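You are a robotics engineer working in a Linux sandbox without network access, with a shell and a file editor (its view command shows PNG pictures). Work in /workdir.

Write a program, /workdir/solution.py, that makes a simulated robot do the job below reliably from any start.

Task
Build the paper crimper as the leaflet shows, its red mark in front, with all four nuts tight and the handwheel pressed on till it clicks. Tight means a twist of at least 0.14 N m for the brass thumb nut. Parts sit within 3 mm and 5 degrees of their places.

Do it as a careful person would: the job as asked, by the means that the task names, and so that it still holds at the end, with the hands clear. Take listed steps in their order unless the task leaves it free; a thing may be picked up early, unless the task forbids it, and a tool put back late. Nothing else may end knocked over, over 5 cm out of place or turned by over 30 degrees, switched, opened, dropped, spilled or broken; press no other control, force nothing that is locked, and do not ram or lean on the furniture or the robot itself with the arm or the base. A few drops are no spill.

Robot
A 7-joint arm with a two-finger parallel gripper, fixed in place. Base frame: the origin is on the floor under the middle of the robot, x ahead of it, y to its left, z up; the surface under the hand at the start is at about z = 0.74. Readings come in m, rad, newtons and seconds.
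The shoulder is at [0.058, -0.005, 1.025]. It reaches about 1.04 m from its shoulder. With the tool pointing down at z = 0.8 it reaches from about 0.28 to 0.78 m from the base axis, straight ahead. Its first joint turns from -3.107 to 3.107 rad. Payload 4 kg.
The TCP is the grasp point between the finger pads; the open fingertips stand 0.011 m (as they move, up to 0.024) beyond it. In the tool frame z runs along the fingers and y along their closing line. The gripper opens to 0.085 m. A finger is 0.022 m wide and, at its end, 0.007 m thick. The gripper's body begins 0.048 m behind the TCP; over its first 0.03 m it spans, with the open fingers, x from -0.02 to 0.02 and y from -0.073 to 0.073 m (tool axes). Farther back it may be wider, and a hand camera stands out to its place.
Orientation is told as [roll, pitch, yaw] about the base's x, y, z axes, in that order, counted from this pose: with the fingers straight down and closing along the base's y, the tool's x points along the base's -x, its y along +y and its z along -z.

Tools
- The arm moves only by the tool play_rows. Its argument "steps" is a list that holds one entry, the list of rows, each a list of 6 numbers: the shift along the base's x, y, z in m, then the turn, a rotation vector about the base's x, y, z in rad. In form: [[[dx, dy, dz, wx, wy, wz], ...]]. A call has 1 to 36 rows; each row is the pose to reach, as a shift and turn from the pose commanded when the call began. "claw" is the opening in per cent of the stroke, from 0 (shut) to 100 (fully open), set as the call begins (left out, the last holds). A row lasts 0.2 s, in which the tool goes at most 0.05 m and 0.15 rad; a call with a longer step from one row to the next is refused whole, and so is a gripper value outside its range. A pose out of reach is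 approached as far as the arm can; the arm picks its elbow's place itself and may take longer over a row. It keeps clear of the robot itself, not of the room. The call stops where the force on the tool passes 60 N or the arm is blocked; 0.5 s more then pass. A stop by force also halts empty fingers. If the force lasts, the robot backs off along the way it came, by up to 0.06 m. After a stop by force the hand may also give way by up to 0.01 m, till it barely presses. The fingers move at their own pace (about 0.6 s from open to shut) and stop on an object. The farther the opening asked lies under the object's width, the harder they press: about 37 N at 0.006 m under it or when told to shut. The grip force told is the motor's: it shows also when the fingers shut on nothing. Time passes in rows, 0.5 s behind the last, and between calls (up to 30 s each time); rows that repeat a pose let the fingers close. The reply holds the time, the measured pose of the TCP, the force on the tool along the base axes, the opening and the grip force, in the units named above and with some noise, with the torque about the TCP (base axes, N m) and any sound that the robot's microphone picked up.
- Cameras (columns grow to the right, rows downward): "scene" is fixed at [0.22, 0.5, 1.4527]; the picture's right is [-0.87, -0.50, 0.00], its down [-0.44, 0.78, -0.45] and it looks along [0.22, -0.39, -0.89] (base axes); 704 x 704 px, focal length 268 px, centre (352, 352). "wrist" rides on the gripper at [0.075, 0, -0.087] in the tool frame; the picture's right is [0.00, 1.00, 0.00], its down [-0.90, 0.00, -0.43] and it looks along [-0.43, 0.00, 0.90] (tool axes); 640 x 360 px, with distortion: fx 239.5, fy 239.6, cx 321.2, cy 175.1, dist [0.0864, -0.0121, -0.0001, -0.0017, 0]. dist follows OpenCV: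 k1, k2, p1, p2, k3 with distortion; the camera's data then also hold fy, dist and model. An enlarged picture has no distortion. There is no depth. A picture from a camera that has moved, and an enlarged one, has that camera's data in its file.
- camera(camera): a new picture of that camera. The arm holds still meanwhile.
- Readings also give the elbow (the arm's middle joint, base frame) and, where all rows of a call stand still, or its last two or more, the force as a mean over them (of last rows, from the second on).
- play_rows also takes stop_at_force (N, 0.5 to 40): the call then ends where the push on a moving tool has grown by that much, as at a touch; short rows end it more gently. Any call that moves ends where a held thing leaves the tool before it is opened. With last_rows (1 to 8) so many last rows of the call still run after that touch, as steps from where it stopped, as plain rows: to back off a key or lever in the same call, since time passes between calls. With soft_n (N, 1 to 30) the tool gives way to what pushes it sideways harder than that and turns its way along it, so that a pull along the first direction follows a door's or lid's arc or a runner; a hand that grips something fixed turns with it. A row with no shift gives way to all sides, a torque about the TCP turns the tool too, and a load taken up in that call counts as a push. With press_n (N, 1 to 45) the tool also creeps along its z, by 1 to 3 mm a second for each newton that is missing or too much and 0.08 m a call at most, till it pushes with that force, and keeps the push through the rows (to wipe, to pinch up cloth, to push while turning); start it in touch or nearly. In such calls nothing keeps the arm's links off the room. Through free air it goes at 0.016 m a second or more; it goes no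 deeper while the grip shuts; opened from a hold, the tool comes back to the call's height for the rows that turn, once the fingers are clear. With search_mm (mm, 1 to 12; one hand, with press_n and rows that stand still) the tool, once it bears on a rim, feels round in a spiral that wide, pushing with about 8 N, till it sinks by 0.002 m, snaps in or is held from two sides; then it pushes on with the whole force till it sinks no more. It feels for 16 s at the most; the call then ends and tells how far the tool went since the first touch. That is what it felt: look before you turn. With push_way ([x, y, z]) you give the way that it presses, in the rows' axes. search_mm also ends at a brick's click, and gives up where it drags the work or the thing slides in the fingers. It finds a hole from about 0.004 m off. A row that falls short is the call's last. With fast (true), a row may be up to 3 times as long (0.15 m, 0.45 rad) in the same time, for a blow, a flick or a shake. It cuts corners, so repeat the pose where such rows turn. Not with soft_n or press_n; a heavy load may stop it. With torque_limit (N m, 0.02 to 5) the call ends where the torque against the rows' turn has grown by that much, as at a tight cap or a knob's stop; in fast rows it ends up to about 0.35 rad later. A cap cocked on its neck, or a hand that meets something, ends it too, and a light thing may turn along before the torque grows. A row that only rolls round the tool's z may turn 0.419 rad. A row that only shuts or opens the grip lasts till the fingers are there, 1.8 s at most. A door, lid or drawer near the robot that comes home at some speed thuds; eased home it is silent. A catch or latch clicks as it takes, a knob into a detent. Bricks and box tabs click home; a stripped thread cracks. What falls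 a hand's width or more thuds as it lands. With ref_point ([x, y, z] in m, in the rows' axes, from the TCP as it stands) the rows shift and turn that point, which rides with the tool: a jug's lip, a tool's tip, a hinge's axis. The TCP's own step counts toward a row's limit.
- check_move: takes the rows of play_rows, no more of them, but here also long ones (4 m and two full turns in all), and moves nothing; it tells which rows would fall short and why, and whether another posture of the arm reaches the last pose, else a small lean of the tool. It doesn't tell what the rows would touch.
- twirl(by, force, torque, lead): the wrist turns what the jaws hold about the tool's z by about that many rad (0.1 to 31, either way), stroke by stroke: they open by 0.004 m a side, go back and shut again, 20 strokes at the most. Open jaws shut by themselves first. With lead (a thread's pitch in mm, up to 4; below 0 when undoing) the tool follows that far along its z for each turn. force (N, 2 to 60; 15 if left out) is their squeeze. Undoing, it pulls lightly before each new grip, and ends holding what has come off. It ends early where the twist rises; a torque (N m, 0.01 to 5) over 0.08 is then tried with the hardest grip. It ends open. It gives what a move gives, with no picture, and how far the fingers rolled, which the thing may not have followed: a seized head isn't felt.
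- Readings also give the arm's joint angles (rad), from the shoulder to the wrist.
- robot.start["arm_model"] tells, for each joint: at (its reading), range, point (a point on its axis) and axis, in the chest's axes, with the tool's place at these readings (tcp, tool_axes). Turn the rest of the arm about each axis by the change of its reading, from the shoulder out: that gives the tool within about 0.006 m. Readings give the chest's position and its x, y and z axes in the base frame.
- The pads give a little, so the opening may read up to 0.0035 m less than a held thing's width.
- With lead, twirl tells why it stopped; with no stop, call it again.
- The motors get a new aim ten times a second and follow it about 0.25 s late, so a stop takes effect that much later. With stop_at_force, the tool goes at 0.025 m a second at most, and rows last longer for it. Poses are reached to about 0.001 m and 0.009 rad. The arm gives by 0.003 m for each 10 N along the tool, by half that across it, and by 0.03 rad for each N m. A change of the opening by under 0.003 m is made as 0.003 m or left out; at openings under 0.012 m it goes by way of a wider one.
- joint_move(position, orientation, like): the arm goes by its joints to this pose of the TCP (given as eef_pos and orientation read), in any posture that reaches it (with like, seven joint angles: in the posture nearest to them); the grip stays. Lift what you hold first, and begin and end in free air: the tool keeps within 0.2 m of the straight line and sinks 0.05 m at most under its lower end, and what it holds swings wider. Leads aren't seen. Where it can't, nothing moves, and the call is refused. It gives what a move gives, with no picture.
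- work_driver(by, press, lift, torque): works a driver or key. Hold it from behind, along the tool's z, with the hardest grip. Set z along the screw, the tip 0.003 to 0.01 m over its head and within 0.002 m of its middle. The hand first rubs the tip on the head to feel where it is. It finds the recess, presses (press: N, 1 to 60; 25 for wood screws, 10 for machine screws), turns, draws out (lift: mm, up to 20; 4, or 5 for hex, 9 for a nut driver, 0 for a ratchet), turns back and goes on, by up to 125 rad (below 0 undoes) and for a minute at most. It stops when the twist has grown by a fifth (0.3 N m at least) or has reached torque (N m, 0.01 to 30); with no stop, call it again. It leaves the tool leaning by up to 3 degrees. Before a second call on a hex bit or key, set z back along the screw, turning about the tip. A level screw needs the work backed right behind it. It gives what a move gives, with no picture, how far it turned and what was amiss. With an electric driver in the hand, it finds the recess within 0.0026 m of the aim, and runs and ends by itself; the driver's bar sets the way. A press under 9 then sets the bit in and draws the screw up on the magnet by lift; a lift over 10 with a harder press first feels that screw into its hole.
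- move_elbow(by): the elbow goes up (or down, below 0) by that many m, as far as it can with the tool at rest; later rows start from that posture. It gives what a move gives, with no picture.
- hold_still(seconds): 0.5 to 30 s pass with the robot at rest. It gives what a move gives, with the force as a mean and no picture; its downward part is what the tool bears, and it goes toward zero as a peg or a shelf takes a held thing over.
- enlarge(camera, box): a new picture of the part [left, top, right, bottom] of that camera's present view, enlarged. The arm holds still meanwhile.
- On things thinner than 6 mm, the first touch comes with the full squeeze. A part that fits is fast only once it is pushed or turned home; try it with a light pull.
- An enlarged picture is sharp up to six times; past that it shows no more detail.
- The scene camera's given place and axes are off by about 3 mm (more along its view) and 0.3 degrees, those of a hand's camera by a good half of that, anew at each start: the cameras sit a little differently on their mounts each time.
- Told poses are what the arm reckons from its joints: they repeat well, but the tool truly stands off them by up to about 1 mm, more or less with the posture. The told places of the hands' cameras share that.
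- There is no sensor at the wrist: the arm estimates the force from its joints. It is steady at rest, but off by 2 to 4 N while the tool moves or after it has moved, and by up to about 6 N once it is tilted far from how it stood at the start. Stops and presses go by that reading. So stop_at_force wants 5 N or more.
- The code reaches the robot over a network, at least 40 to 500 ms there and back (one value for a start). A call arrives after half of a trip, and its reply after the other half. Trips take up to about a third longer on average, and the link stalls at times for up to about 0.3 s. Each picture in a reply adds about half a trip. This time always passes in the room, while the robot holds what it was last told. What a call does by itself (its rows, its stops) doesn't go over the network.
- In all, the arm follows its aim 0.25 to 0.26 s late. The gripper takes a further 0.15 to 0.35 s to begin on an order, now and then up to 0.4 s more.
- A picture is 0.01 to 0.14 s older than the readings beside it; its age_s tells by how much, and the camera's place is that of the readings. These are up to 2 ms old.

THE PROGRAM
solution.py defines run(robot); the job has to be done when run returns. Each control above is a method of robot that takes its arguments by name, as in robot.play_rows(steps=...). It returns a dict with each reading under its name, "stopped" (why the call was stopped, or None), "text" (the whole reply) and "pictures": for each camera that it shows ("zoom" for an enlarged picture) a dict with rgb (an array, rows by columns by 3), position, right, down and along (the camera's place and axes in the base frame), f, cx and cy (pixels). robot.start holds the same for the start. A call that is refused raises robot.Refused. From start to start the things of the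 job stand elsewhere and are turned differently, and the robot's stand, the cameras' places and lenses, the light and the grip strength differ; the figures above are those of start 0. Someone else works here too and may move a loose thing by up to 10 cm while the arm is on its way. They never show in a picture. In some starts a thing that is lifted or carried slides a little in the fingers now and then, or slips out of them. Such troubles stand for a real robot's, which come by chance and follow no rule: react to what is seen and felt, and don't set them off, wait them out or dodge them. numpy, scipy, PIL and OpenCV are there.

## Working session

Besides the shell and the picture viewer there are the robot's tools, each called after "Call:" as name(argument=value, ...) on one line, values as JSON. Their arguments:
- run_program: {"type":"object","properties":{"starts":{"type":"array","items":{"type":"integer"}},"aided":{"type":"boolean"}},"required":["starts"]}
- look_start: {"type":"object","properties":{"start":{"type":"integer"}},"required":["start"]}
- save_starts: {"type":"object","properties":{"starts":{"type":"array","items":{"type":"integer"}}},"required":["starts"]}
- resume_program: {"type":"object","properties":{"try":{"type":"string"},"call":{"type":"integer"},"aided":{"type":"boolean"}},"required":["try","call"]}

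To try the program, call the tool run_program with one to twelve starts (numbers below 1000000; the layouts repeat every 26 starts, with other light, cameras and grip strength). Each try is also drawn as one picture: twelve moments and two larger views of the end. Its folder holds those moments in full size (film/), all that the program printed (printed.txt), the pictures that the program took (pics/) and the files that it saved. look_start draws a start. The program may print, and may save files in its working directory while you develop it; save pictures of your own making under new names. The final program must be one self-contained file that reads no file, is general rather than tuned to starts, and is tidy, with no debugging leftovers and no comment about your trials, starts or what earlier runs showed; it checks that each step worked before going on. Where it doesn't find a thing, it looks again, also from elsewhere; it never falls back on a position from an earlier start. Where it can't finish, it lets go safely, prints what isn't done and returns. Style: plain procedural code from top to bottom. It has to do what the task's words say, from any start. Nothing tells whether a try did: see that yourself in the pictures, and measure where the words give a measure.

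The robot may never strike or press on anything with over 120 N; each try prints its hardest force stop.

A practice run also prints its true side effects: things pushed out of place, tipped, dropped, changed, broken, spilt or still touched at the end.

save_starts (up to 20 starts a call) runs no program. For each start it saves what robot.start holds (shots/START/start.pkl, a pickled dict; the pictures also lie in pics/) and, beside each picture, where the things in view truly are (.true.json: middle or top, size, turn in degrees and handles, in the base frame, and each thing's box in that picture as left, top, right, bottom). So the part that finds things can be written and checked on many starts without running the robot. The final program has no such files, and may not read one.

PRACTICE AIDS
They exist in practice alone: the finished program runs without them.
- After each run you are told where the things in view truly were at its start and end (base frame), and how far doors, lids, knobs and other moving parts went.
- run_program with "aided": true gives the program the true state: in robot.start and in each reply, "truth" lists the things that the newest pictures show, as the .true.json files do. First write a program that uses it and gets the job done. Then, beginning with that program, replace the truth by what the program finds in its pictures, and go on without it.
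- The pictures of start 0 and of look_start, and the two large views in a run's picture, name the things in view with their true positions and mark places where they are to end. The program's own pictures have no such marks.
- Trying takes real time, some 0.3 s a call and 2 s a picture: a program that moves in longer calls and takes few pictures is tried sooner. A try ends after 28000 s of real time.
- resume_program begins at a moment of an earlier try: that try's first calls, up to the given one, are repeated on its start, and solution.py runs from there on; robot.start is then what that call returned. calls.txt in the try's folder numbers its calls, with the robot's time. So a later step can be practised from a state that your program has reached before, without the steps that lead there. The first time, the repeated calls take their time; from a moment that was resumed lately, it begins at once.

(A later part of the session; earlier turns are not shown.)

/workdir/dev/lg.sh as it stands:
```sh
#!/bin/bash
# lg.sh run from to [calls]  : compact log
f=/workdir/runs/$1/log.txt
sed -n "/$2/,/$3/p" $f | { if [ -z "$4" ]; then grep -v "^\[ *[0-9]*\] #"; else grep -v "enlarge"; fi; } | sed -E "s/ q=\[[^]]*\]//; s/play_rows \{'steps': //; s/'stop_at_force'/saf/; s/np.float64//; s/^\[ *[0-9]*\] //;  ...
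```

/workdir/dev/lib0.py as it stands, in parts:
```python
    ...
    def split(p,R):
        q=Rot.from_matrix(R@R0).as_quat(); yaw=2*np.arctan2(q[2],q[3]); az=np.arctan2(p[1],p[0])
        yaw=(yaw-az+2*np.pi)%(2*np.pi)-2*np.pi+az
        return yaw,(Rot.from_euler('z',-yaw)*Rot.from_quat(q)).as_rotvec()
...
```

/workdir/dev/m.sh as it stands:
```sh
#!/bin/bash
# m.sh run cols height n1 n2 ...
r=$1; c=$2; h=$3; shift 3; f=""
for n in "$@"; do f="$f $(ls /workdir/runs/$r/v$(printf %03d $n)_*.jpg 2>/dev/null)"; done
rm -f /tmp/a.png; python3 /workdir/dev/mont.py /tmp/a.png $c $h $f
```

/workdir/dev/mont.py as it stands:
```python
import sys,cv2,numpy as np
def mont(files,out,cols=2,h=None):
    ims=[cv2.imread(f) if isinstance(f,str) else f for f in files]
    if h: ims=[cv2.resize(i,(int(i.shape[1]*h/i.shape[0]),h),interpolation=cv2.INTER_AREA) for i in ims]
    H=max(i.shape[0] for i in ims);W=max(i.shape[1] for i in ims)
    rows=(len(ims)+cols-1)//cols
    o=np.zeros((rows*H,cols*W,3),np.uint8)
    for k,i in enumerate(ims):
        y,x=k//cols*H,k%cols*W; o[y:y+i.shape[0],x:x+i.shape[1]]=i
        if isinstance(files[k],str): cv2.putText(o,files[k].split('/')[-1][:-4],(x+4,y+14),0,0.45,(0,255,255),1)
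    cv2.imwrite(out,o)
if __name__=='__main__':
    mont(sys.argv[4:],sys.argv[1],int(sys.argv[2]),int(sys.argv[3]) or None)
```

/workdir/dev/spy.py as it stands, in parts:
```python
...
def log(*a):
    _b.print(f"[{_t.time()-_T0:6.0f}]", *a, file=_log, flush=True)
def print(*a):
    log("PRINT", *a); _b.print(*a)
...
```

```bash
cd /workdir && grep -n "" runs/014_start4/log.txt | sed -n '/===== right peg/,$p' | grep -v "\] #\|refind\|check \|peg stand" | sed -E "s/^[0-9]*://; s/np.float64//; s/  +/ /g; s/\[ /[/g; s/([0-9]\.[0-9][0-9])[0-9]+/\1/g" | cut -c1-170 | head -90
```

```text
[3218] ===== right peg
[3223] v110 look [('guide peg', '[729.74 364.6 745. ] rpy [180. 0. -39.5]')] 0.33 moved [0.9 1.77 -12.2 ]
[3223] PRINT TROUBLE right peg the guide peg is not where it was
[3223] CHECKPOINT 16t0 call 565
[3272] guide peg [730.64 365.22 745.1 ] rpy [180. 90. 48.1] 0.73
[3281] v116 look [('guide peg', '[729.84 364.85 745.1 ] rpy [180. 90. 48.7]')] 0.65 moved [-0.81 -0.37 0. ]
[3326] plan {'width': 14, 'cost': (8.21), 'gap': 14, 'release': 8, 'direct': False}
[3352] v117 look [('guide peg', '[729.86 365.21 745.1 ] rpy [180. 90. 48.3]')] 0.63 moved [0.03 0.36 0. ]
[3372] v118 grip [('guide peg', '[192.43 482.72 774.51] rpy [-179. 87. 0.7]')] 0.57 #3 change [-0.42 0.04 -1.88 -0.01 2.88 0.05]
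[3387] v119 look [('guide peg', '[191.47 481.03 753.1 ] rpy [-0. 90. 178.7]')] 0.83 moved [-0.24 -0.6 -1.37]
[3435] plan {'width': 14, 'cost': (5.26), 'gap': 14, 'release': 8, 'direct': False}
[3460] v120 look [('guide peg', '[192.33 480.69 754.54] rpy [180. 85.3 -1.3]')] 0.81 moved [0.86 -0.34 1.43]
[3479] v121 grip [('guide peg', '[192.17 482.37 772.94] rpy [-132. 89.7 77.8]')] 0.79 #0 change [-0.24 0.07 -0.07 0. -0.03 -0.01]
[3493] v122 look [('guide peg', '[191.62 482.51 754.42] rpy [180. 89.1 30.2]')] 0.81 moved [-0.65 0.28 -0.57]
[3532] plan {'width': 14, 'cost': (5.00), 'gap': 14, 'release': 8, 'direct': False}
[3553] v123 look [('guide peg', '[192.26 483.07 755.05] rpy [180. 85.8 29.6]')] 0.78 moved [0.65 0.56 0.63]
[3572] v124 grip [('guide peg', '[192.27 482.64 772.38] rpy [1.6 88.4 -148.3]')] 0.70 #1 change [-0.81 0.04 -0.65 -0. -1.77 -0.02]
[3586] v125 look [('guide peg', '[191.34 481.82 755.49] rpy [180. 89.4 30.1]')] 0.80 moved [-0.45 -0.13 0.35]
[3634] plan {'width': 14, 'cost': (5.02), 'gap': 14, 'release': 8, 'direct': False}
[3663] v126 look [('guide peg', '[192.14 482.33 755.21] rpy [180. 86.7 30. ]')] 0.73 moved [0.8 0.51 -0.28]
[3683] v127 grip [('guide peg', '[191.39 481.91 772.86] rpy [178.6 89.2 28.3]')] 0.70 #3 change [-1.07 0.04 -0.43 0. 0.66 0.02]
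[3698] v128 look [('guide peg', '[190.83 483.16 754.39] rpy [180. 88.7 29.9]')] 0.84 moved [-1.13 0.89 -0.93]
[3742] plan {'width': 14, 'cost': (4.98), 'gap': 14, 'release': 8, 'direct': False}
[3771] v129 look [('guide peg', '[191.79 483.67 755.1 ] rpy [180. 86. 29.7]')] 0.79 moved [0.96 0.51 0.71]
[3787] v130 grip [('guide peg', '[191.99 482.26 772.18] rpy [176.2 89.6 26.2]')] 0.74 #0 change [-0.87 0.11 -0.12 0. -0.04 0.03]
[3801] v131 look [('guide peg', '[190.85 481.53 754.37] rpy [180. 88.8 30.1]')] 0.81 moved [-0.74 -0.23 -1.29]
[3845] plan {'width': 14, 'cost': (4.99), 'gap': 14, 'release': 8, 'direct': False}
[3875] v132 look [('guide peg', '[191.43 481.97 755.13] rpy [180. 85.9 29.7]')] 0.79 moved [0.59 0.44 0.76]
[3894] v133 grip [('guide peg', '[191.76 483.15 772.37] rpy [147.8 89.6 -2.2]')] 0.64 #0 change [-0.69 0.09 -0.12 0.01 -0.03 0.08]
[3902] PRINT TROUBLE right peg no guide peg was found that the hand can take
[3902] CHECKPOINT 16t1 call 688
[3957] guide peg [191.04 481.15 753.1 ] rpy [-0. 90. -151.7] 0.53
[3967] v139 look [('guide peg', '[190.73 481.32 753.77] rpy [180. 89. 29.4]')] 0.79 moved [-0.31 0.18 0.67]
[4008] plan {'width': 14, 'cost': (5.00), 'gap': 14, 'release': 8, 'direct': False}
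[4035] v140 look [('guide peg', '[191.67 481.99 755.02] rpy [180. 86.5 29.1]')] 0.80 moved [0.94 0.67 1.24]
[4053] v141 grip [('guide peg', '[191.98 483.01 773.2 ] rpy [3.7 88.8 -146.1]')] 0.69 #4 change [-0.53 0.09 -0.62 0. -1.29 0.01]
[4065] v142 look [('guide peg', '[190.88 481.38 754.26] rpy [-0. 86.3 -150.5]')] 0.75 moved [-0.94 0. -0.93]
[4109] plan {'width': 14, 'cost': (5.32), 'gap': 14, 'release': 8, 'direct': False}
[4129] v143 look [('guide peg', '[191.98 481.91 754.6 ] rpy [180. 86. 29.5]')] 0.78 moved [1.1 0.53 0.34]
[4143] v144 grip [('guide peg', '[191.6 481.97 772.9 ] rpy [-36.8 89.9 143.5]')] 0.77 #3 change [-1.17 0.07 -0.67 0. -0.49 -0.03]
[4154] v145 look [('guide peg', '[191.63 483.19 753.1 ] rpy [-0. 90. 179.6]')] 0.87 moved [-0.5 0.76 -1.87]
[4194] plan {'width': 14, 'cost': (5.25), 'gap': 14, 'release': 8, 'direct': False}
[4215] v146 look [('guide peg', '[192.73 483.15 754.57] rpy [180. 85.2 -0.3]')] 0.82 moved [1.1 -0.04 1.47]
[4229] v147 grip [('guide peg', '[192.18 482.41 773.33] rpy [-9.1 88.8 -159.2]')] 0.76 #1 change [-0.75 0.08 -0.72 0. -1.58 -0.03]
[4240] v148 look [('guide peg', '[191.88 482.59 755.3 ] rpy [180. 89.4 30.5]')] 0.80 moved [-0.36 0.01 0.5 ]
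[4284] plan {'width': 14, 'cost': (5.01), 'gap': 14, 'release': 8, 'direct': False}
[4304] v149 look [('guide peg', '[192.7 483.24 755.14] rpy [180. 86.4 30.3]')] 0.73 moved [0.82 0.65 -0.15]
[4317] v150 grip [('guide peg', '[192.32 481.95 772.48] rpy [47.6 89.6 -102.7]')] 0.65 #5 change [-0.85 0.1 -0.18 0. -0.57 0.07]
[4327] v151 look [('guide peg', '[191.06 481.66 753.1 ] rpy [180. 90. 30.3]')] 0.68 moved [-1.01 -0.48 -2.43]
[4364] plan {'width': 14, 'cost': (5.05), 'gap': 14, 'release': 8, 'direct': False}
[4386] v152 look [('guide peg', '[191.82 482.44 754.54] rpy [180. 85.8 30. ]')] 0.80 moved [0.76 0.78 1.44]
[4399] v153 grip [('guide peg', '[192.3 482.91 773.91] rpy [-9.1 89.7 -159. ]')] 0.69 #5 change [-0.97 0.07 -1.6 -0. -0.71 0. ]
[4408] v154 look [('guide peg', '[192.27 481.01 754.59] rpy [180. 89.2 30. ]')] 0.79 moved [-0.02 -0.33 -0.71]
[4455] plan {'width': 14, 'cost': (5.01), 'gap': 14, 'release': 8, 'direct': False}
[4474] v155 look [('guide peg', '[192.66 481.32 754.74] rpy [180. 86.3 29.6]')] 0.78 moved [0.39 0.31 0.15]
[4488] v156 grip [('guide peg', '[191.82 481.94 772.67] rpy [106.2 89.8 -43.8]')] 0.69 #0 change [-0.82 0.05 -0.19 -0. -0.04 -0.04]
[4496] PRINT TROUBLE right peg no guide peg was found that the hand can take
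[4496] CHECKPOINT 16t2 call 814
[4539] guide peg [191.55 483.3 753.1 ] rpy [146.5 90. 0. ] 0.57
[4545] v162 look [('guide peg', '[191.15 482.06 754.02] rpy [180. 88.7 31. ]')] 0.83 moved [-0.4 -1.23 0.92]
[4582] plan {'width': 14, 'cost': (4.98), 'gap': 14, 'release': 8, 'direct': False}
[4601] v163 look [('guide peg', '[191.94 482.65 754.76] rpy [180. 86. 30.5]')] 0.76 moved [0.8 0.59 0.74]
[4615] v164 grip [('guide peg', '[192.17 482.15 774. ] rpy [24.9 89.4 -125.1]')] 0.64 #2 change [-0.85 0.06 -1.09 -0. -0.88 -0.05]
[4626] v165 look [('guide peg', '[190.99 482.31 754.59] rpy [180. 89.1 30.1]')] 0.82 moved [-0.58 0.38 -0.7 ]
[4669] plan {'width': 14, 'cost': (5.00), 'gap': 14, 'release': 8, 'direct': False}
[4689] v166 look [('guide peg', '[191.9 482.81 754.88] rpy [180. 86.4 30.2]')] 0.78 moved [0.9 0.5 0.29]
[4703] v167 grip [('guide peg', '[192. 481.7 773.43] rpy [-9.1 88.8 -159.1]')] 0.66 #4 change [-0.86 0.08 -0.62 0. -1.43 0.05]
[4714] v168 look [('guide peg', '[192.01 481.77 754.51] rpy [180. 89.3 29.7]')] 0.80 moved [-0.32 0.05 -0.55]
[4763] plan {'width': 14, 'cost': (5.01), 'gap': 14, 'release': 8, 'direct': False}
[4789] v169 look [('guide peg', '[192.6 482.42 754.77] rpy [180. 86. 29.4]')] 0.78 moved [0.59 0.65 0.27]
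[4805] v170 grip [('guide peg', '[191.1 481.51 773.09] rpy [16.2 89.3 -133.8]')] 0.66 #2 change [-1.67 0.08 -0.67 0. -0.98 0.03]
[4817] v171 look [('guide peg', '[193.71 484.03 754.14] rpy [-0. 87.3 -150.2]')] 0.77 moved [1.67 0.88 -0.9 ]
[4866] plan {'width': 14, 'cost': (5.36), 'gap': 14, 'release': 8, 'direct': False}
[4885] v172 look [('guide peg', '[194.46 484.4 754.2 ] rpy [180. 86.2 29.8]')] 0.80 moved [0.75 0.37 0.07]
[4897] v173 grip [('guide peg', '[192. 481.76 774.2 ] rpy [-166.2 89.9 13.8]')] 0.71 #1 change [-1.02 0.07 -0.87 0. -0.21 -0.03]
[4909] v174 look [('guide peg', '[190.74 482.74 753.1 ] rpy [-0. 90. 179.9]')] 0.80 moved [-0.86 0.52 -1.63]
[4954] plan {'width': 14, 'cost': (5.24), 'gap': 14, 'release': 8, 'direct': False}
[4975] v175 look [('guide peg', '[191.79 482.75 754.71] rpy [180. 85.5 -0. ]')] 0.81 moved [1.04 0.01 1.61]
[4993] v176 grip [('guide peg', '[192.21 482.23 773.33] rpy [-5.4 89. -155.4]')] 0.76 #3 change [-0.83 0.08 -0.77 -0. -1.27 0.02]
[5009] v177 look [('guide peg', '[191.03 482.41 754.39] rpy [180. 89. 30.1]')] 0.81 moved [-0.42 0.35 -0.61]
[5053] plan {'width': 14, 'cost': (4.99), 'gap': 14, 'release': 8, 'direct': False}
[5072] v178 look [('guide peg', '[191.72 482.8 754.94] rpy [180. 86.1 29.8]')] 0.80 moved [0.68 0.39 0.54]
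[5084] v179 grip [('guide peg', '[191.32 482.32 773.11] rpy [-5.2 89. -155.4]')] 0.69 #3 change [-0.84 0.09 -0.69 0. -1.14 0.03]
[5090] PRINT TROUBLE right peg no guide peg was found that the hand can take
[5090] CHECKPOINT 16t3 call 940
[5139] guide peg [192.31 482.46 753.1 ] rpy [-0. 90. -148.1] 0.56
[5148] v185 look [('guide peg', '[192.02 481.35 753.1 ] rpy [180. 90. 30.]')] 0.70 moved [-0.29 -1.11 0. ]
[5191] plan {'width': 14, 'cost': (5.05), 'gap': 14, 'release': 8, 'direct': False}
[5219] v186 look [('guide peg', '[192.7 481.91 754.27] rpy [180. 85.7 29.7]')] 0.80 moved [0.68 0.56 1.17]
[5232] v187 grip [('guide peg', '[191.42 481.79 774.06] rpy [26.5 89.8 -123.2]')] 0.71 #5 change [-1.01 0.05 -1.75 0. -0.69 -0.02]
```

```bash
cd /workdir && W=200 dev/lg.sh 014_start4 "===== front feed" "===== rear feed" 1 | grep -v "^ [a-z]" | sed -E "s/M=[^]]*\]//; s/\['mean force.*//" | head -64
```

```text
===== front feed table
#119 '13 rows to [-139.5 199.1 1.1 9.4 1.6 -70.9]', 'claw': 100.0} -> t=250.5 p=[314.1 631.1 885.3] o=[-0.3 10. -116.6] F=[-1.8, -2.0, -1.0]  w=85.1 g=0.1 
v019 look [329.65 662.24 767.03] rpy [-0.4 -0. 112.3] 0.89 moved [0.59 0.65 0.33]
plan {'width': 40, 'cost': (8.78), 'gap': 14, 'release': 4, 'direct': True}
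#121 '10 rows to [14.6 29.8 -0.5 -9.5 -1.4 48.6]', 'claw': 63.52} -> t=255.3 p=[328.1 661.2 884.9] o=[1.6 0.8 -67.8] F=[-0.7, -0.8, 0.4]  w=54.5 g=0.1 
#122 '11 rows to [1.2 0.9 -54.9 -1.2 0.8 0.1]', saf: 15} -> t=258.1 p=[329.7 661.5 830.2] o=[0.6 0.1 -67.9] F=[-2.1, -2.0, 1.6]  w=54.5 g=0.0 
v020 look [328.94 662.19 767.08] rpy [-0.3 -0. 112.3] 0.80 moved [-0.71 -0.05 0.05]
#124 '4 rows to [-0.8 -0. -16.2 -0.4 0.3 0.1]', saf: 10} -> t=259.8 p=[328.9 661.4 813.7] o=[0.1 0.1 -67.4] F=[0.1, -2.8, 0.8]  w=54.5 g=0.0 
#125 '2 rows to [-0.1 0.7 -6.5 -0. -0.2 -0.4]', saf: 10} -> t=260.9 p=[329.2 662.6 807.7] o=[0.2 -0.4 -68. ] F=[-1.0, -0.6, 1.2]  w=54.5 g=0.0 
#126 '3 rows to [-0.4 -0.5 -4.5 0.4 0.1 0.2]', saf: 10} -> t=262.1 p=[328.6 661.8 802.9] o=[0.2 0.1 -67.9] F=[-1.1, -0.9, 1.4]  w=54.5 g=0.1 
#127 '1 rows to [0. 0. 0. 0. 0. 0.]', 'claw': 37.64} -> t=263.3 p=[328.6 661.9 803.3] o=[0.3 0. -67.9] F=[-2.1, -0.9, 0.9]  w=39.9 g=35.2 
#128 '4 rows to [0. 0. 15. -0. -0. -0.]', saf: 20} -> t=264.7 p=[328.5 662. 818.1] o=[0.2 0.1 -67.9] F=[-0.9, -1.8, -0.3]  w=39.9 g=34.8 
#129 '13 rows to [167.6 -250.7 98.5 -0.1 0.1 22.6]'} -> t=267.8 p=[496.5 410.8 916.7] o=[-0.2 0.3 -45.3] F=[-0.7, -1.9, 1.0]  w=31.4 g=0.0 stopped in row 13: the held thing left th
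v021 base [452.94 432.09 760.49] rpy [-0. -0. -45.3] 0.77 change [0.02 -0.04 0.19 0. -0. 0.01]
#131 '5 rows to [-74.4 -10.3 0.2 -0. -0.2 0. ]'} -> t=269.6 p=[421.3 400.7 916.8] o=[0.1 0.1 -45.2] F=[-0.6, -0.8, -0.7]  w=31.4 g=0.1 
PRINT TROUBLE front feed table the feed table slipped out of the fingers
CHECKPOINT 3t0 call 131
#132 '1 rows to [0. 0. 0. 0. 0. 0.]', 'claw': 46.35} -> t=270.8 p=[421.5 400.6 916.4] o=[0. 0.1 -45.3] F=[-0.2, -1.5, 0.4]  w=39.3 g=0.0 
#133 '22 rows to [-30.2 38.9 104.7 11.6 -5.6 -140.6]'} -> t=275.8 p=[391.1 439. 1022.1] o=[0.1 10. 173.7] F=[-2.2, 0.3, 0.2]  w=39.3 g=0.1 
#135 '16 rows to [64.3 -69.5 -0.7 -0.2 0.1 99.9]'} -> t=279.8 p=[456.2 369.9 1020.9] o=[0.2 9.7 -86.2] F=[-1.5, -1.2, 1.6]  w=39.3 g=0.1 
v022 refind [452.89 431.86 760.15] rpy [0. -0. -45.3] 0.56 [0.56, 0.56, 0.14, 0.19, 0.56, 0.17] change [-0.05 -0.23 -0.35 0. 0. -0. ]
v023 refind [452.89 431.86 760.15] rpy [0. -0. -45.3] 0.56 [0.56, 0.56, 0.14, 0.19, 0.56, 0.17] change [-0.05 -0.23 -0.35 0. 0. -0. ]
v024 check [421.46 400.67 780.79] rpy [0.1 0. -45.3] 0.00 left 0.1 off [-0.16 -0.23 0.15 0.11 -0.09 -0.02] [0. -0.1 -0.1 -0.1]
#138 '16 rows to [-94.7 37.3 -119.6 0.4 0.1 -100.1]', 'claw': 100.0} -> t=287.1 p=[361.5 407.5 901.2] o=[-0.6 10.1 173.4] F=[-1.3, -1.8, -0.9]  w=85.1 g=0.1 
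v025 check [421.7 401.1 779.83] rpy [-0.3 -0.1 -45.3] 0.00 left -0.8 off [0.08 0.2 -0.81 -0.28 0.08 0.03] [0. -0.1 -0.1 -0.1]
#140 '16 rows to [63. -67.7 0.5 -0.8 -0.3 100. ]', 'claw': 100.0} -> t=291.2 p=[424.3 339.6 902.2] o=[0.3 9.4 -86.4] F=[-1.8, -0.6, 1.1]  w=85.1 g=0.0 
v026 check [422.34 400.98 780.47] rpy [-0.5 0.2 -45.4] 0.00 left -0.2 off [0.72 0.08 -0.18 -0.24 0.48 -0.13] [0. -0.1 -0.1 -0.1]
#142 '10 rows to [37.5 100.5 94.5 0.6 0.1 -48.5]', 'claw': 100.0} -> t=294.1 p=[461.7 440.5 995.9] o=[-0.2 9.9 -135.1] F=[-0.6, -0.9, 0.1]  w=85.1 g=0.1 
#144 '10 rows to [183.4 -183.9 1.3 -0.2 0. 0.1]', 'claw': 100.0} -> t=297.0 p=[645.5 255.8 997.1] o=[0.4 9.8 -134.9] F=[0.4, -0.8, -0.1]  w=85.1 g=0.1 
#146 '8 rows to [-138.2 -137.6 -0.1 0.2 0.3 -0. ]', 'claw': 100.0} -> t=299.3 p=[506.4 118.6 997.3] o=[-0.1 9.8 -135. ] F=[0.4, -2.4, -0.8]  w=85.1 g=0.0 
#148 '10 rows to [-183.2 183.3 -0.2 -0.1 -0.1 -0.1]', 'claw': 100.0} -> t=302.2 p=[323.1 302. 997.3] o=[0. 9.8 -135. ] F=[0.5, -1.5, 0.5]  w=85.1 g=0.0 
#150 '10 rows to [-183.9 184.3 -0.2 0. 0. 0. ]', 'claw': 100.0} -> t=305.1 p=[139.8 485.8 996.8] o=[0. 9.8 -135. ] F=[-1.1, -1.8, 1.3]  w=85.1 g=0.0 
#152 '8 rows to [137.8 138. 0.3 0. -0. 0.1]', 'claw': 100.0} -> t=307.5 p=[277.8 624.3 997.4] o=[0. 9.7 -135. ] F=[-1.7, -1.3, -0.2]  w=85.1 g=0.1 
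#154 '10 rows to [-157.5 -159.6 -111.2 0. -0. 30.4]', 'claw': 100.0} -> t=340.2 p=[120.2 464.4 886.4] o=[0.2 10.2 -104.4] F=[1.1, -1.7, 0.9]  w=85.1 g=0.1 
v027 look [130.02 498.19 766.7 ] rpy [0. -0. -44.4] 0.79 moved [0.35 0.07 0. ]
plan {'width': 40, 'cost': (7.29), 'gap': 14, 'release': 4, 'direct': True}
#156 '11 rows to [9.5 32.8 -1.8 -10.5 -2.7 59.9]', 'claw': 63.52} -> t=345.4 p=[129.5 497.8 884.6] o=[-0.3 -0.4 -44.4] F=[-1.3, -2.1, 0.3]  w=54.1 g=0.0 
#157 '12 rows to [0.5 0.4 -55.1 0.5 0. -0. ]', saf: 15} -> t=348.4 p=[130.3 497.5 828.9] o=[0.2 -0.1 -44.5] F=[-0.2, -1.3, 1.4]  w=54.1 g=0.2 
v028 look [129.65 497.93 767.03] rpy [0.1 -0.1 -44.4] 0.88 moved [-0.37 -0.26 0.32]
#159 '4 rows to [-0.6 -0.1 -15. -0.2 0. 0.2]', saf: 10} -> t=350.1 p=[129.4 497.9 814. ] o=[0.2 -0.1 -44.5] F=[-2.2, -1.6, 0.4]  w=54.1 g=0.0 
#160 '2 rows to [0.1 0. -6.8 -0.1 0.1 0.1]', saf: 10} -> t=351.1 p=[129.7 497.8 807.7] o=[0.2 -0.1 -44. ] F=[0.1, -1.7, 1.4]  w=54.1 g=0.0 
#161 '3 rows to [-0.2 0.1 -4.5 -0.1 0.1 -0.4]', saf: 10} -> t=352.2 p=[129.8 498. 802.7] o=[-0.3 0. -44.6] F=[-1.4, -0.1, 1.1]  w=54.1 g=0.2 
#162 '1 rows to [0. 0. 0. 0. 0. 0.]', 'claw': 37.64} -> t=353.4 p=[129.3 497.5 802.7] o=[0.1 0. -44.5] F=[-1.4, -1.2, 0.6]  w=39.9 g=35.6 
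#163 '4 rows to [0. 0. 15. 0. -0. -0.]', saf: 20} -> t=354.9 p=[129.9 497.4 817.8] o=[0.1 -0.1 -44.6] F=[0.5, -0.6, -0.7]  w=39.9 g=34.6 
#164 '15 rows to [366.1 -86.4 98.5 0.1 0.2 -0.7]'} -> t=358.6 p=[495.7 411.5 916.6] o=[-0.1 -0.2 -45.4] F=[-1.1, -1.4, -0.3]  w=39.9 g=34.7 
v029 base [452.72 432.12 760.23] rpy [0. -0. -45.2] 0.82 change [-0.17 0.26 0.09 0. -0. 0.06]
#166 '5 rows to [-74. -10.7 0.1 0.2 0.1 0.2]'} -> t=360.5 p=[421.5 400.5 916.8] o=[-0.2 0.5 -45. ] F=[-0.1, -1.6, 0.1]  w=39.9 g=34.4 
v030 grip [421.39 400.88 882.03] rpy [-0.2 0.2 -45. ] 0.75 #3 change [-0.1 0.05 -0.44 -0.02 -0.1 0.03]
#168 '16 rows to [-0.1 0.3 -79.8 -0. -0.3 -0.2]', saf: 10} -> t=364.8 p=[420.8 401.2 836.1] o=[0.2 0.3 -45.5] F=[-0.1, -1.3, -0.5]  w=39.9 g=34.5 
v031 grip [420.74 401.83 800.78] rpy [0.3 0.1 -45.5] 0.80 #0 change [-0.05 0.05 -0. -0.05 0.02 0.02]
#170 '2 rows to [0.8 -0.5 -3.5 -0.3 0.1 0.3]', saf: 8} -> t=366.2 p=[422.4 400.5 833.3] o=[-0.2 0. -45.1] F=[-0.8, -0.8, -0.7]  w=39.9 g=34.6 
#171 '3 rows to [-0.9 0.6 -4.3 0.2 0.1 -0.1]', saf: 8} -> t=367.4 p=[421.4 401.4 828.5] o=[-0.2 0. -45.1] F=[-2.1, -0.8, 0.3]  w=39.9 g=35.4 
lined up [-0.15 0.13 12.53]
#172 '7 rows to [0.1 -0.3 -6. 0.2 0.1 -0.1]', saf: 8} -> t=369.4 p=[421.2 400.6 823.3] o=[-0.2 0.5 -45.2] F=[-1.7, -1.7, -0.8]  w=39.9 g=34.9 
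#173 '1 rows to [0.3 0.5 -3.3 -0.1 -0.3 0. ]', saf: 12} -> t=370.2 p=[421.5 400.6 818.9] o=[-0.3 -0.2 -45.2] F=[-2.6, -0.7, -0.6]  w=39.9 g=35.0 
#174 '10 rows to [-0. 0.5 -7.9 0.5 0.2 0. ]', saf: 6} -> t=372.7 p=[421.5 400.7 816.1] o=[-0.4 0.1 -45.2] F=[-4.6, -2.4, 0.7]  w=39.9 g=34.5 stopped in row 9: the force on the tool
left 0.13 [0.34 -0.44 0.13] [-4.6 -2.4 0.7]
#175 '1 rows to [0. 0. 0. 0. 0. 0.]', 'claw': 51.76} -> t=373.9 p=[421.8 401.7 816.4] o=[0.2 0.5 -45.2] F=[-1.0, -1.5, 0.3]  w=44.6 g=0.1 
#176 '6 rows to [0.1 -0.3 28. -0. -0. -0. ]', saf: 15} -> t=375.6 p=[421.7 401.4 844.5] o=[0.2 0.5 -45.2] F=[-2.4, -2.6, -0.3]  w=44.6 g=0.0 
#177 '3 rows to [0. 0. 40.1 0. -0. 0. ]'} -> t=376.9 p=[422. 401.6 884.5] o=[0.3 0.5 -45.2] F=[-1.1, -1.3, -0.3]  w=44.6 g=0.0 
v032 check [421.41 401.27 780.94] rpy [-0. -0.1 -45.3] 0.91 left 0.2 off [-0.07 0.14 0.21 -0.08 -0.04 -0.03] [0.91 0.45 0.28 0.21]
CHECKPOINT 4 call 178
===== rear feed table
```

```bash
cd /workdir && W=200 dev/lg.sh 014_start4 "===== front feed" "===== upper left" | grep "feed table\|look\|plan"; dev/m.sh 014_start4 2 360 21 22 23 27 33 34
```

```text
===== front feed table
v019 look [329.65 662.24 767.03] rpy [-0.4 -0. 112.3] 0.89 moved [0.59 0.65 0.33]
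plan {'width': 40, 'cost': (8.78), 'gap': 14, 'release': 4, 'direct': True}
v020 look [328.94 662.19 767.08] rpy [-0.3 -0. 112.3] 0.80 moved [-0.71 -0.05 0.05]
PRINT TROUBLE front feed table the feed table slipped out of the fingers
 feed table [371.86 342.53 766.7 ] rpy [0. -0. -44.9] 0.9
 feed table [129.67 498.12 766.7 ] rpy [-0. -0. -44.4] 0.69
v027 look [130.02 498.19 766.7 ] rpy [0. -0. -44.4] 0.79 moved [0.35 0.07 0. ]
plan {'width': 40, 'cost': (7.29), 'gap': 14, 'release': 4, 'direct': True}
v028 look [129.65 497.93 767.03] rpy [0.1 -0.1 -44.4] 0.88 moved [-0.37 -0.26 0.32]
===== rear feed table
v033 look [371.29 342.71 766.7 ] rpy [0. 0. -44.9] 0.83 moved [-0.57 0.18 0. ]
plan {'width': 40, 'cost': (7.82), 'gap': 14, 'release': 4, 'direct': True}
v034 look [371.03 342.65 767.32] rpy [0.2 -0.1 -44.9] 0.87 moved [-0.26 -0.06 0.61]
```

View /tmp/a.png

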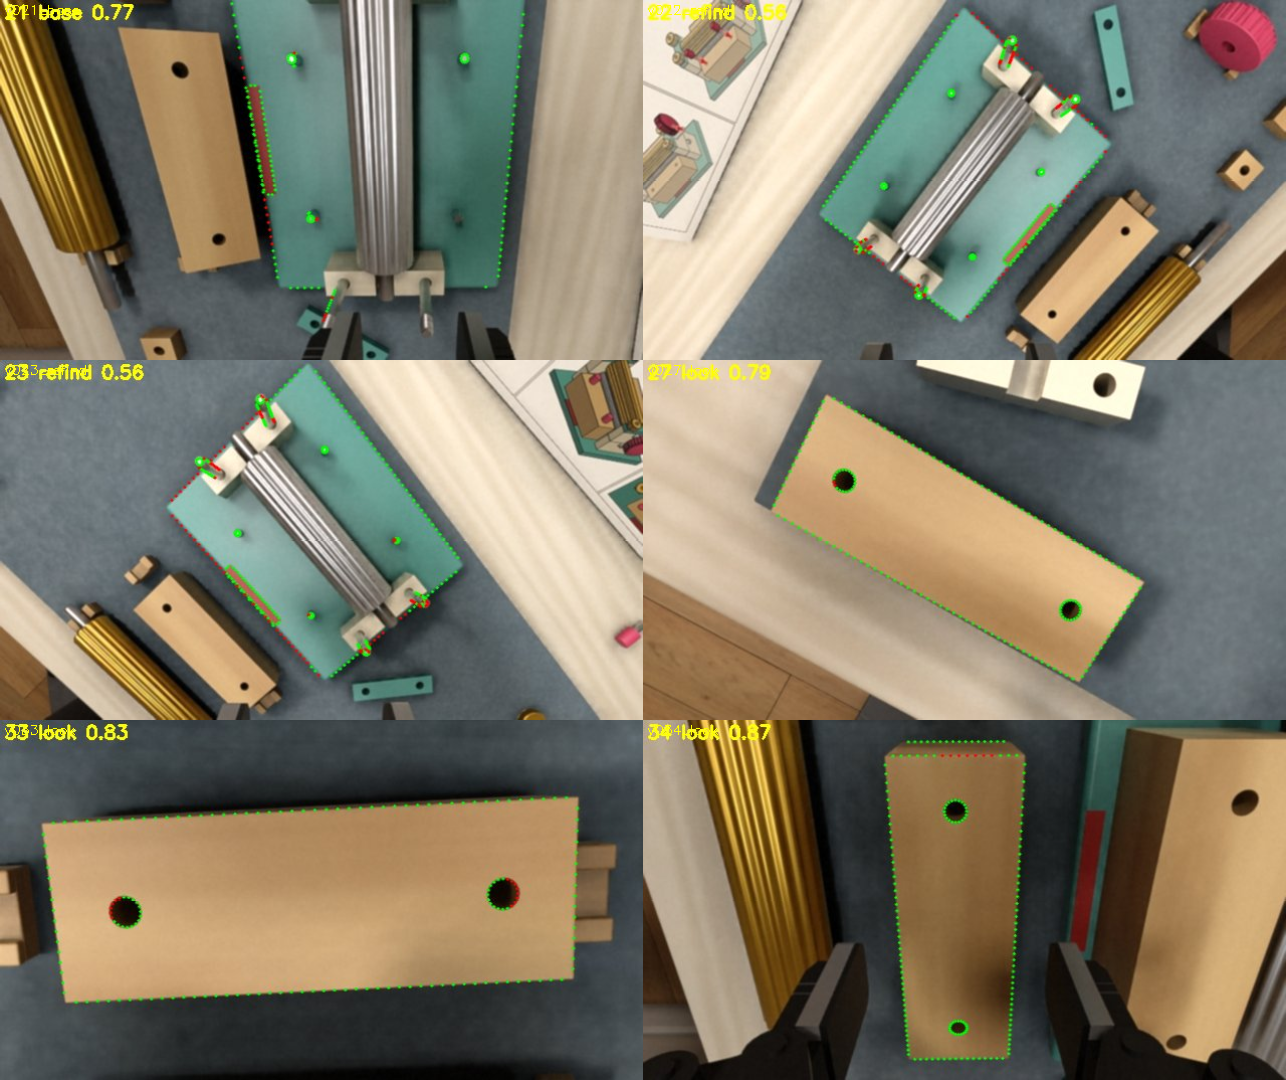

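```bash
cd /workdir && cat > dev/stat.py <<'EOF'
import sys,re,glob,collections
import numpy as np
np.set_printoptions(precision=2,suppress=True,linewidth=200)
S=collections.defaultdict(list); notes=[]
for f in sorted(sum([glob.glob(f'/workdir/runs/{r}*/log.txt') for r in sys.argv[1:]],[])):
    run=f.split('/')[-2]; step=''; lefts=0
    for l in open(f):
        l=l[9:].strip()
        if l.startswith('====='): step=l[6:]; lefts=0
        kind=re.sub(r'lower |upper |left |right |front |rear ','',step)
        m=re.match(r"v(\d+) (\w+) .*\)\] (-?[\d.]+) (.*)",l)
        if m:
            n,tag,sc,rest=m.groups(); sc=float(sc)
            S[tag,kind].append((sc,run[-2:].strip('t')+':'+n))
            v=re.search(r'(change|off|moved) \[([^]]*)\]',rest); v=np.array(v.group(2).split(),float) if v else None
            if tag=='grip' and (np.abs(v[:3]).max()>1.5 or np.abs(v[3:]).max()>3): notes.append(f'{run} {step} v{n} grip {sc} {v}')
            if tag in('base','anchor') and np.abs(v[:3]).max()>1.2: notes.append(f'{run} {step} v{n} {tag} {sc} {v}')
            if tag=='check' and kind!='nut' and sc>0.2 and (np.abs(v[:3]).max()>1.5): notes.append(f'{run} {step} v{n} check {sc} {v}')
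        if l.startswith('left '):
            lefts+=1; x=float(l.split()[1]); S['left',kind].append((x,run[-2:]))
            if lefts>1 or (x>1.5 and kind!='nut') or x<-2.2: notes.append(f'{run} {step} {re.sub(" +"," ",l)[:10]} #{lefts}')
        if l.startswith('plan {'):
            c=float(re.search(r'float64\(([\d.]+)',l).group(1))
            if c>13 or 'False' in l: notes.append(f'{run} {step} plan {c:.0f} {"setdown" if "False" in l else ""}')
for k in sorted(S):
    v=sorted(S[k]); print(f'{k[0]:7s}{k[1]:14s} n={len(v):3d} med {np.median([a for a,_ in v]):.2f} max {v[-1][0]:.2f} low',' '.join(f'{a:.2f}({b})' for a,b in v[:4]))
last=None
for n in notes:
    if n!=last: print(n)
    last=n
EOF
python3 dev/stat.py 014 | grep -v "start4 right peg"
```

```text
anchor handwheel      n=  4 med 0.28 max 0.50 low 0.17(2:087) 0.27(1:089) 0.29(4:099) 0.50(3:107)
anchor peg            n=  7 med 0.68 max 0.74 low 0.64(2:101) 0.67(1:096) 0.67(1:103) 0.68(3:114)
base   block          n= 22 med 0.68 max 0.80 low 0.46(2:041) 0.50(2:036) 0.54(5:031) 0.61(1:038)
base   cap            n= 10 med 0.62 max 0.70 low 0.47(2:052) 0.47(4:062) 0.55(2:057) 0.60(1:059)
base   feed table     n= 11 med 0.79 max 0.84 low 0.71(2:030) 0.75(4:035) 0.77(1:032) 0.77(4:021)
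base   gold roller    n=  5 med 0.55 max 0.69 low 0.42(5:041) 0.51(1:048) 0.55(4:056) 0.63(2:046)
base   handwheel      n=  4 med 0.71 max 0.77 low 0.67(2:086) 0.70(3:106) 0.72(4:098) 0.77(1:088)
base   nut            n= 16 med 0.60 max 0.73 low 0.55(3:070) 0.56(2:062) 0.57(2:080) 0.57(3:088)
base   peg            n=  7 med 0.37 max 0.45 low 0.26(2:093) 0.32(2:100) 0.36(1:102) 0.37(3:113)
base   silver roller  n=  5 med 0.76 max 0.83 low 0.61(2:018) 0.75(3:013) 0.76(1:013) 0.76(4:015)
check  block          n= 23 med 0.81 max 0.91 low 0.00(2:003) 0.00(2:004) 0.00(2:005) 0.75(3:033)
check  cap            n= 27 med 0.00 max 0.87 low 0.00(3:059) 0.00(3:060) 0.00(3:061) 0.00(5:054)
check  feed table     n= 16 med 0.88 max 0.95 low 0.00(1:021) 0.00(1:022) 0.00(1:023) 0.00(4:024)
check  gold roller    n=  5 med 0.71 max 0.81 low 0.67(1:051) 0.70(3:048) 0.71(2:049) 0.79(5:044)
check  handwheel      n=  4 med 0.42 max 0.55 low 0.33(2:090) 0.40(4:102) 0.44(1:092) 0.55(3:110)
check  nut            n= 36 med 0.80 max 0.90 low 0.34(4:089) 0.58(3:103) 0.64(2:071) 0.65(4:094)
check  peg            n= 22 med 0.00 max 0.85 low 0.00(4:113) 0.00(4:114) 0.00(4:115) 0.00(4:136)
check  silver roller  n=  5 med 0.70 max 0.77 low 0.58(5:016) 0.61(1:016) 0.70(2:021) 0.71(3:016)
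grip   block          n= 23 med 0.68 max 0.79 low 0.50(2:037) 0.58(3:032) 0.58(3:037) 0.61(3:009)
grip   cap            n= 12 med 0.63 max 0.71 low 0.58(3:066) 0.59(3:052) 0.59(3:065) 0.59(4:065)
grip   feed table     n= 20 med 0.78 max 0.84 low 0.14(2:031) 0.21(2:032) 0.70(2:025) 0.71(3:020)
grip   gold roller    n= 10 med 0.71 max 0.82 low 0.64(1:050) 0.67(1:049) 0.69(2:047) 0.69(4:057)
grip   handwheel      n=  8 med 0.50 max 0.54 low 0.48(2:088) 0.49(1:090) 0.49(1:091) 0.50(2:089)
grip   nut            n= 16 med 0.62 max 0.70 low 0.58(1:065) 0.58(2:063) 0.58(2:075) 0.60(2:069)
grip   peg            n= 35 med 0.68 max 0.79 low 0.49(3:116) 0.51(3:115) 0.57(1:105) 0.57(4:118)
grip   silver roller  n= 10 med 0.60 max 0.72 low 0.49(2:019) 0.52(4:016) 0.53(1:014) 0.58(4:017)
left   block          n= 38 med 0.81 max 72.21 low -1.12(t5) -0.64(t5) -0.41(t5) -0.34(t5)
left   cap            n= 16 med -0.35 max 20.44 low -1.24(t5) -0.97(t2) -0.94(t4) -0.77(t3)
left   feed table     n= 13 med 0.08 max 11.74 low -5.27(t2) -0.49(t5) -0.39(t5) -0.13(t2)
left   gold roller    n=  5 med -0.83 max -0.24 low -0.88(t3) -0.88(t1) -0.83(t5) -0.80(t2)
left   handwheel      n=  4 med -1.51 max -0.55 low -1.86(t1) -1.85(t4) -1.18(t3) -0.55(t2)
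left   nut            n= 17 med 6.37 max 12.82 low 5.34(t2) 5.49(t2) 5.82(t2) 5.95(t3)
left   peg            n=  8 med 0.08 max 11.32 low -1.02(t2) -0.62(t1) -0.49(t1) -0.08(t2)
left   silver roller  n=  5 med -0.71 max 0.13 low -1.21(t2) -0.92(t1) -0.71(t3) -0.62(t5)
look   block          n= 42 med 0.87 max 0.94 low 0.60(5:002) 0.65(2:039) 0.67(3:007) 0.69(4:009)
look   cap            n= 25 med 0.80 max 0.91 low 0.74(5:047) 0.75(4:067) 0.75(5:063) 0.75(5:075)
look   feed table     n= 24 med 0.87 max 0.94 low 0.00(1:018) 0.64(1:030) 0.68(2:028) 0.75(5:024)
look   gold roller    n= 14 med 0.57 max 0.64 low 0.52(1:047) 0.54(3:040) 0.54(5:040) 0.55(3:042)
look   handwheel      n=  8 med 0.55 max 0.75 low 0.39(2:085) 0.41(4:097) 0.43(1:087) 0.44(3:105)
look   nut            n= 32 med 0.84 max 0.90 low 0.70(2:061) 0.70(4:079) 0.71(1:080) 0.71(1:081)
look   peg            n= 60 med 0.80 max 0.91 low 0.33(4:110) 0.33(4:201) 0.63(4:117) 0.65(4:116)
look   silver roller  n= 10 med 0.50 max 0.57 low 0.36(3:012) 0.40(2:017) 0.41(1:012) 0.48(4:014)
refind block          n=  2 med 0.69 max 0.69 low 0.69(2:001) 0.69(2:002)
refind cap            n= 14 med 0.55 max 0.58 low 0.33(3:055) 0.33(3:056) 0.55(5:052) 0.55(5:053)
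refind feed table     n=  4 med 0.58 max 0.61 low 0.56(4:022) 0.56(4:023) 0.61(1:019) 0.61(1:020)
refind nut            n=  8 med 0.49 max 0.66 low 0.32(3:074) 0.32(3:075) 0.34(3:098) 0.34(3:099)
refind peg            n= 10 med 0.41 max 0.46 low 0.37(4:111) 0.37(4:112) 0.37(4:157) 0.37(4:158)
014_start1 silver roller v014 grip 0.53 [ 3.97  0.02 -0.46 -0.   -2.14  0.15]
014_start1 silver roller v016 check 0.61 [-0.27  0.33  2.75  0.67  0.75  0.13]
014_start1 right cap left 7.482 #1
014_start1 right cap left -0.71 #2
014_start2 lower left block left 72.02 #1
014_start2 lower left block left -0.18 #2
014_start2 lower right block left 71.87 #1
014_start2 lower right block left -0.22 #2
014_start2 rear feed table plan 29 
014_start2 rear feed table v031 grip 0.14 [ 0.39 -0.38  1.51 -0.25 -0.85 -0.08]
014_start2 rear feed table left 11.73 #1
014_start2 rear feed table left 5.918 #2
014_start2 rear feed table left 6.020 #3
014_start2 rear feed table left -5.27 #4
014_start2 handwheel v086 base 0.67 [-0.14  1.29  0.25 -0.   -0.   -0.07]
014_start2 right peg left 11.31 #1
014_start2 right peg left -0.07 #2
014_start3 upper right block v037 grip 0.58 [ 0.25 -0.08 -1.69 -0.19  0.1  -0.01]
014_start3 upper right block left 39.18 #1
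014_start3 upper right block left -0.01 #2
014_start4 lower left block left 72.02 #1
014_start4 lower left block left 71.92 #2
014_start4 lower left block left 72.02 #3
014_start4 lower left block left 72.02 #4
014_start4 lower left block left 72.11 #5
014_start4 lower left block left 72.21 #6
014_start4 lower left block left 0.212 #7
014_start4 lower right block left 71.13 #1
014_start4 lower right block left -0.16 #2
014_start4 upper left block left 40.48 #1
014_start4 upper left block left 40.48 #2
014_start4 upper left block left 40.38 #3
014_start4 upper left block left 40.28 #4
014_start4 upper left block left 39.79 #5
014_start4 upper left block left 0.393 #6
014_start4 upper right block plan 7 setdown
014_start4 upper right block plan 19 
014_start4 upper right block left 40.25 #1
014_start4 upper right block left 0.696 #2
014_start4 left cap left 20.43 #1
014_start4 left cap left 7.037 #2
014_start4 left cap left 5.638 #3
014_start4 left cap left 5.638 #4
014_start4 left cap v065 grip 0.59 [-0.92  0.   -2.1  -0.09  0.1   0.1 ]
014_start4 left cap left -0.23 #5
014_start4 right cap left 5.947 #1
014_start4 right cap left -0.93 #2
014_start4 front left nut left 6.121 #2
014_start4 rear right nut v093 grip 0.61 [-1.63  0.07  0.62  0.01  0.15  0.  ]
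014_start5 lower left block left 71.68 #1
014_start5 lower left block left -0.41 #2
014_start5 front feed table plan 14 
014_start5 upper right block left 38.89 #1
014_start5 upper right block left -1.12 #2
014_start5 left cap left 5.769 #1
014_start5 left cap left -1.23 #2
```

```bash
cd /workdir && f() { ls runs/014_start$1/v$(printf %03d $2)_*.jpg; }; python3 dev/mont.py /tmp/a.png 3 270 $(f 2 28) $(f 2 29) $(f 2 31) $(f 2 32) $(f 2 33) $(f 1 14) $(f 1 16) $(f 3 12) $(f 2 93) $(f 3 55) $(f 2 85) $(f 2 87); W=200 dev/lg.sh 014_start2 "===== rear feed" "===== upper left" 1 | sed -E "s/M=[^]]*\]//; s/\['(mean force|stops).*//" | head -40
```

```text
===== rear feed table
#144 '12 rows to [-178.9 284.4 1.5 10.8 3.1 -58.8]', 'claw': 100.0} -> t=285.5 p=[167.8 759.4 886.4] o=[-0.1 10.8 -102.5] F=[0.9, -1.2, 0.2]  w=85.1 g=0.0 
v028 look [176.46 792.87 768.03] rpy [1. -0.1 -17. ] 0.68 moved [1.22 -0.19 0.84]
plan {'width': 40, 'cost': (28.77), 'gap': 14, 'release': 4, 'direct': True}
#146 '16 rows to [11.9 21.1 0.8 3.4 24.4 -91.3]', 'claw': 63.52} -> t=294.3 p=[179.8 780. 888. ] o=[-14. -6.5 164.4] F=[-0.1, 0.3, -0.3]  w=54.4 g=0.1 
#147 '12 rows to [-0.1 0.7 -57.3 -1.3 0.1 -0. ]', saf: 15} -> t=297.5 p=[180. 781. 831.2] o=[-12.8 -6.3 164.3] F=[0.4, -0.6, 1.3]  w=54.4 g=0.1 
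v029 look [176.21 793.19 768.16] rpy [-0. 0.3 -17.3] 0.79 moved [-0.25 0.32 0.13]
#149 '4 rows to [0. 3.8 -16.1 -0.1 0.3 -0.2]', saf: 10} -> t=299.5 p=[179.9 784.5 814.9] o=[-12.3 -6.5 164.2] F=[0.5, -0.9, 1.3]  w=54.4 g=0.0 
#150 '2 rows to [-1.1 2.4 -7.4 0.4 0.1 -0.2]', saf: 10} -> t=300.5 p=[179.2 787.5 807.9] o=[-13. -6.9 163.8] F=[-0.6, 0.3, 1.2]  w=54.4 g=0.2 
#151 '3 rows to [-0.6 0.4 -4.3 -0.3 -0.1 0.3]', saf: 10} -> t=301.7 p=[177.9 787.4 802.6] o=[-12.7 -6.3 164.3] F=[0.4, -0.1, 1.1]  w=54.4 g=0.0 
#152 '1 rows to [0. 0. 0. 0. 0. 0.]', 'claw': 37.64} -> t=303.0 p=[177.9 787.4 802.5] o=[-12.5 -6.5 164.3] F=[-0.1, -0.9, 0.7]  w=41.4 g=32.0 
#153 '4 rows to [-0. -0.1 15. 0.4 -0.1 -0. ]', saf: 20} -> t=304.4 p=[178. 787.8 818.2] o=[-12.8 -6.9 164.3] F=[0.3, 1.1, -1.3]  w=41.4 g=32.4 
#154 '25 rows to [218. -321.9 103.9 -7.7 -15.6 152.9]'} -> t=310.0 p=[396.5 465.4 921.7] o=[-0.5 -5.9 -43.6] F=[-0.5, 0.2, -1.4]  w=41.4 g=32.3 
v030 base [376.7 506.13 761.73] rpy [0. 0. -43.6] 0.71 change [-0.14 0.03 -0.21 0. 0. -0.06]
#156 '5 rows to [8.7 74.9 -4.7 0.1 -0.5 0.2]'} -> t=312.1 p=[404.6 539.9 916.8] o=[0. -6.3 -43.3] F=[-0.9, -0.9, -1.2]  w=41.4 g=31.8 
v031 grip [406.72 537.54 880.43] rpy [-0.3 0.9 136.7] 0.14 #1 change [0.39 -0.38 1.51 -0.25 -0.85 -0.08]
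#158 '16 rows to [0.9 0.2 -76.7 0.4 0.9 -0.3]', saf: 10} -> t=316.4 p=[405.7 540.5 840.2] o=[-0.3 -5.4 -43.3] F=[-0.8, -1.4, -0.3]  w=41.4 g=31.9 
v032 grip [406.76 538.5 804.51] rpy [-0.1 -0.6 136.5] 0.21 #3 change [0.29 -0.09 -0.57 -0.09 0.6 0.15]
#160 '3 rows to [0.1 -0.2 -5.8 -0.5 -0.4 -0.1]', saf: 8} -> t=318.1 p=[405.7 541.1 834.4] o=[-0.2 -5.8 -43.9] F=[-0.7, 0.5, -0.4]  w=41.4 g=32.1 
#161 '2 rows to [0.1 -0.9 -3.4 -0.2 0.1 0.4]', saf: 8} -> t=319.1 p=[405.8 539.5 831. ] o=[-0.7 -5.9 -43.3] F=[-1.4, 0.0, -1.4]  w=41.4 g=31.6 
lined up [0.47 -0.65 13.03]
#162 '7 rows to [0. 0.7 -6.5 0.2 -0.2 -0.2]', saf: 8} -> t=321.1 p=[405.3 539.5 829.7] o=[-0.3 -6.1 -43.4] F=[-1.4, 0.0, 0.8]  w=41.4 g=31.3 stopped in row 7: the force on the to
left 11.73 [0.25 -0.75 11.74] [-1.4 0. 0.8]
#163 '19 rows to [0.5 0.7 -2. 0. 0.3 -0.2]', saf: 12} -> t=325.5 p=[406.4 540.5 829.8] o=[-0.5 -6. -43.8] F=[-0.8, -2.0, 4.0]  w=41.4 g=32.0 
#164 '6 rows to [-0.6 -0.3 -5.3 0.1 0.1 0.3]', saf: 8} -> t=327.4 p=[406.3 540.5 829.8] o=[-0.3 -6. -43.5] F=[-1.6, -2.7, 10.4]  w=41.4 g=31.8 
#165 '2 rows to [-0.5 -0.3 -7.8 -0. 0.2 -0. ]', saf: 12} -> t=328.4 p=[408. 542.3 823.9] o=[0.1 -5.6 -43.6] F=[0.7, -0.2, 12.1]  w=40.0 g=27.4 
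#166 '15 rows to [-2.2 -2.1 -10.9 -0.6 0.2 0. ]', saf: 6} -> t=330.5 p=[407. 542.3 823.9] o=[-0.1 -5.7 -43.6] F=[-0.6, -1.5, 0.2]  w=40.0 g=30.3 stopped in row 7: the force on the 
left 5.91 [-0.7 2.55 5.92] [-0.6 -1.5 0.2]
#167 '19 rows to [-1.2 -2.1 -2. -0.4 0.1 0.1]', saf: 12} -> t=334.9 p=[405.6 541.3 824. ] o=[-0.8 -5.6 -43.6] F=[-0.8, 1.6, 2.9]  w=40.0 g=30.8 
#168 '1 rows to [0.2 -1.1 -2. 0. -0.5 0.1]', saf: 12} -> t=335.7 p=[405.6 541.2 824. ] o=[-0.5 -5.7 -43.2] F=[-2.7, 1.3, 5.3]  w=40.0 g=30.5 
#169 '14 rows to [0.2 -1. -11. -0.1 -0.2 -0.3]', saf: 6} -> t=338.0 p=[405.4 540.8 824. ] o=[-0.3 -5.7 -43.2] F=[-1.6, -0.7, -0.2]  w=40.0 g=30.4 stopped in row 8: the force on th
left 6.02 [-0.82 0.27 6.02] [-1.6 -0.7 -0.2]
#170 '19 rows to [0.4 -0.6 -2. -0.2 -0. -0.3]', saf: 12} -> t=342.4 p=[406.2 539.9 822.4] o=[-0.8 -6.4 -43.6] F=[-1.6, 0.3, -1.7]  w=40.0 g=30.4 
#171 '12 rows to [-0.4 0.3 -9.4 0.6 0.1 0.1]', saf: 6} -> t=345.4 p=[406.2 539.9 812.7] o=[-0.4 -5.9 -43.7] F=[1.5, -0.3, -0.1]  w=40.0 g=30.8 
left -5.27 [0.48 0.07 -5.27] [1.5 -0.3 -0.1]
#172 '1 rows to [0. 0. 0. 0. 0. 0.]', 'claw': 51.76} -> t=346.9 p=[405.1 541.2 813.2] o=[-0.4 -5.8 -43.8] F=[-0.4, 1.3, 1.6]  w=44.0 g=0.2 
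#173 '6 rows to [-1.9 2.1 27.9 0. -0. 0. ]', saf: 15} -> t=348.8 p=[404.1 542.3 841.1] o=[-0.4 -5.9 -43.7] F=[-0.8, 0.5, -0.9]  w=44.4 g=0.1 
#174 '3 rows to [0. 0. 45.9 -0. -0. -0. ]'} -> t=350.0 p=[403.2 541.8 886.3] o=[-0.4 -5.9 -43.7] F=[0.1, -0.4, -0.9]  w=44.4 g=0.1 
v033 check [407.09 538.29 782.18] rpy [0. 0.6 -43.9] 0.77 left -0.0 off [0.05 0.29 -0.05 0.42 0.4 -0.27] [0.77 0.63 0.28 0.21]
CHECKPOINT 5 call 175
```

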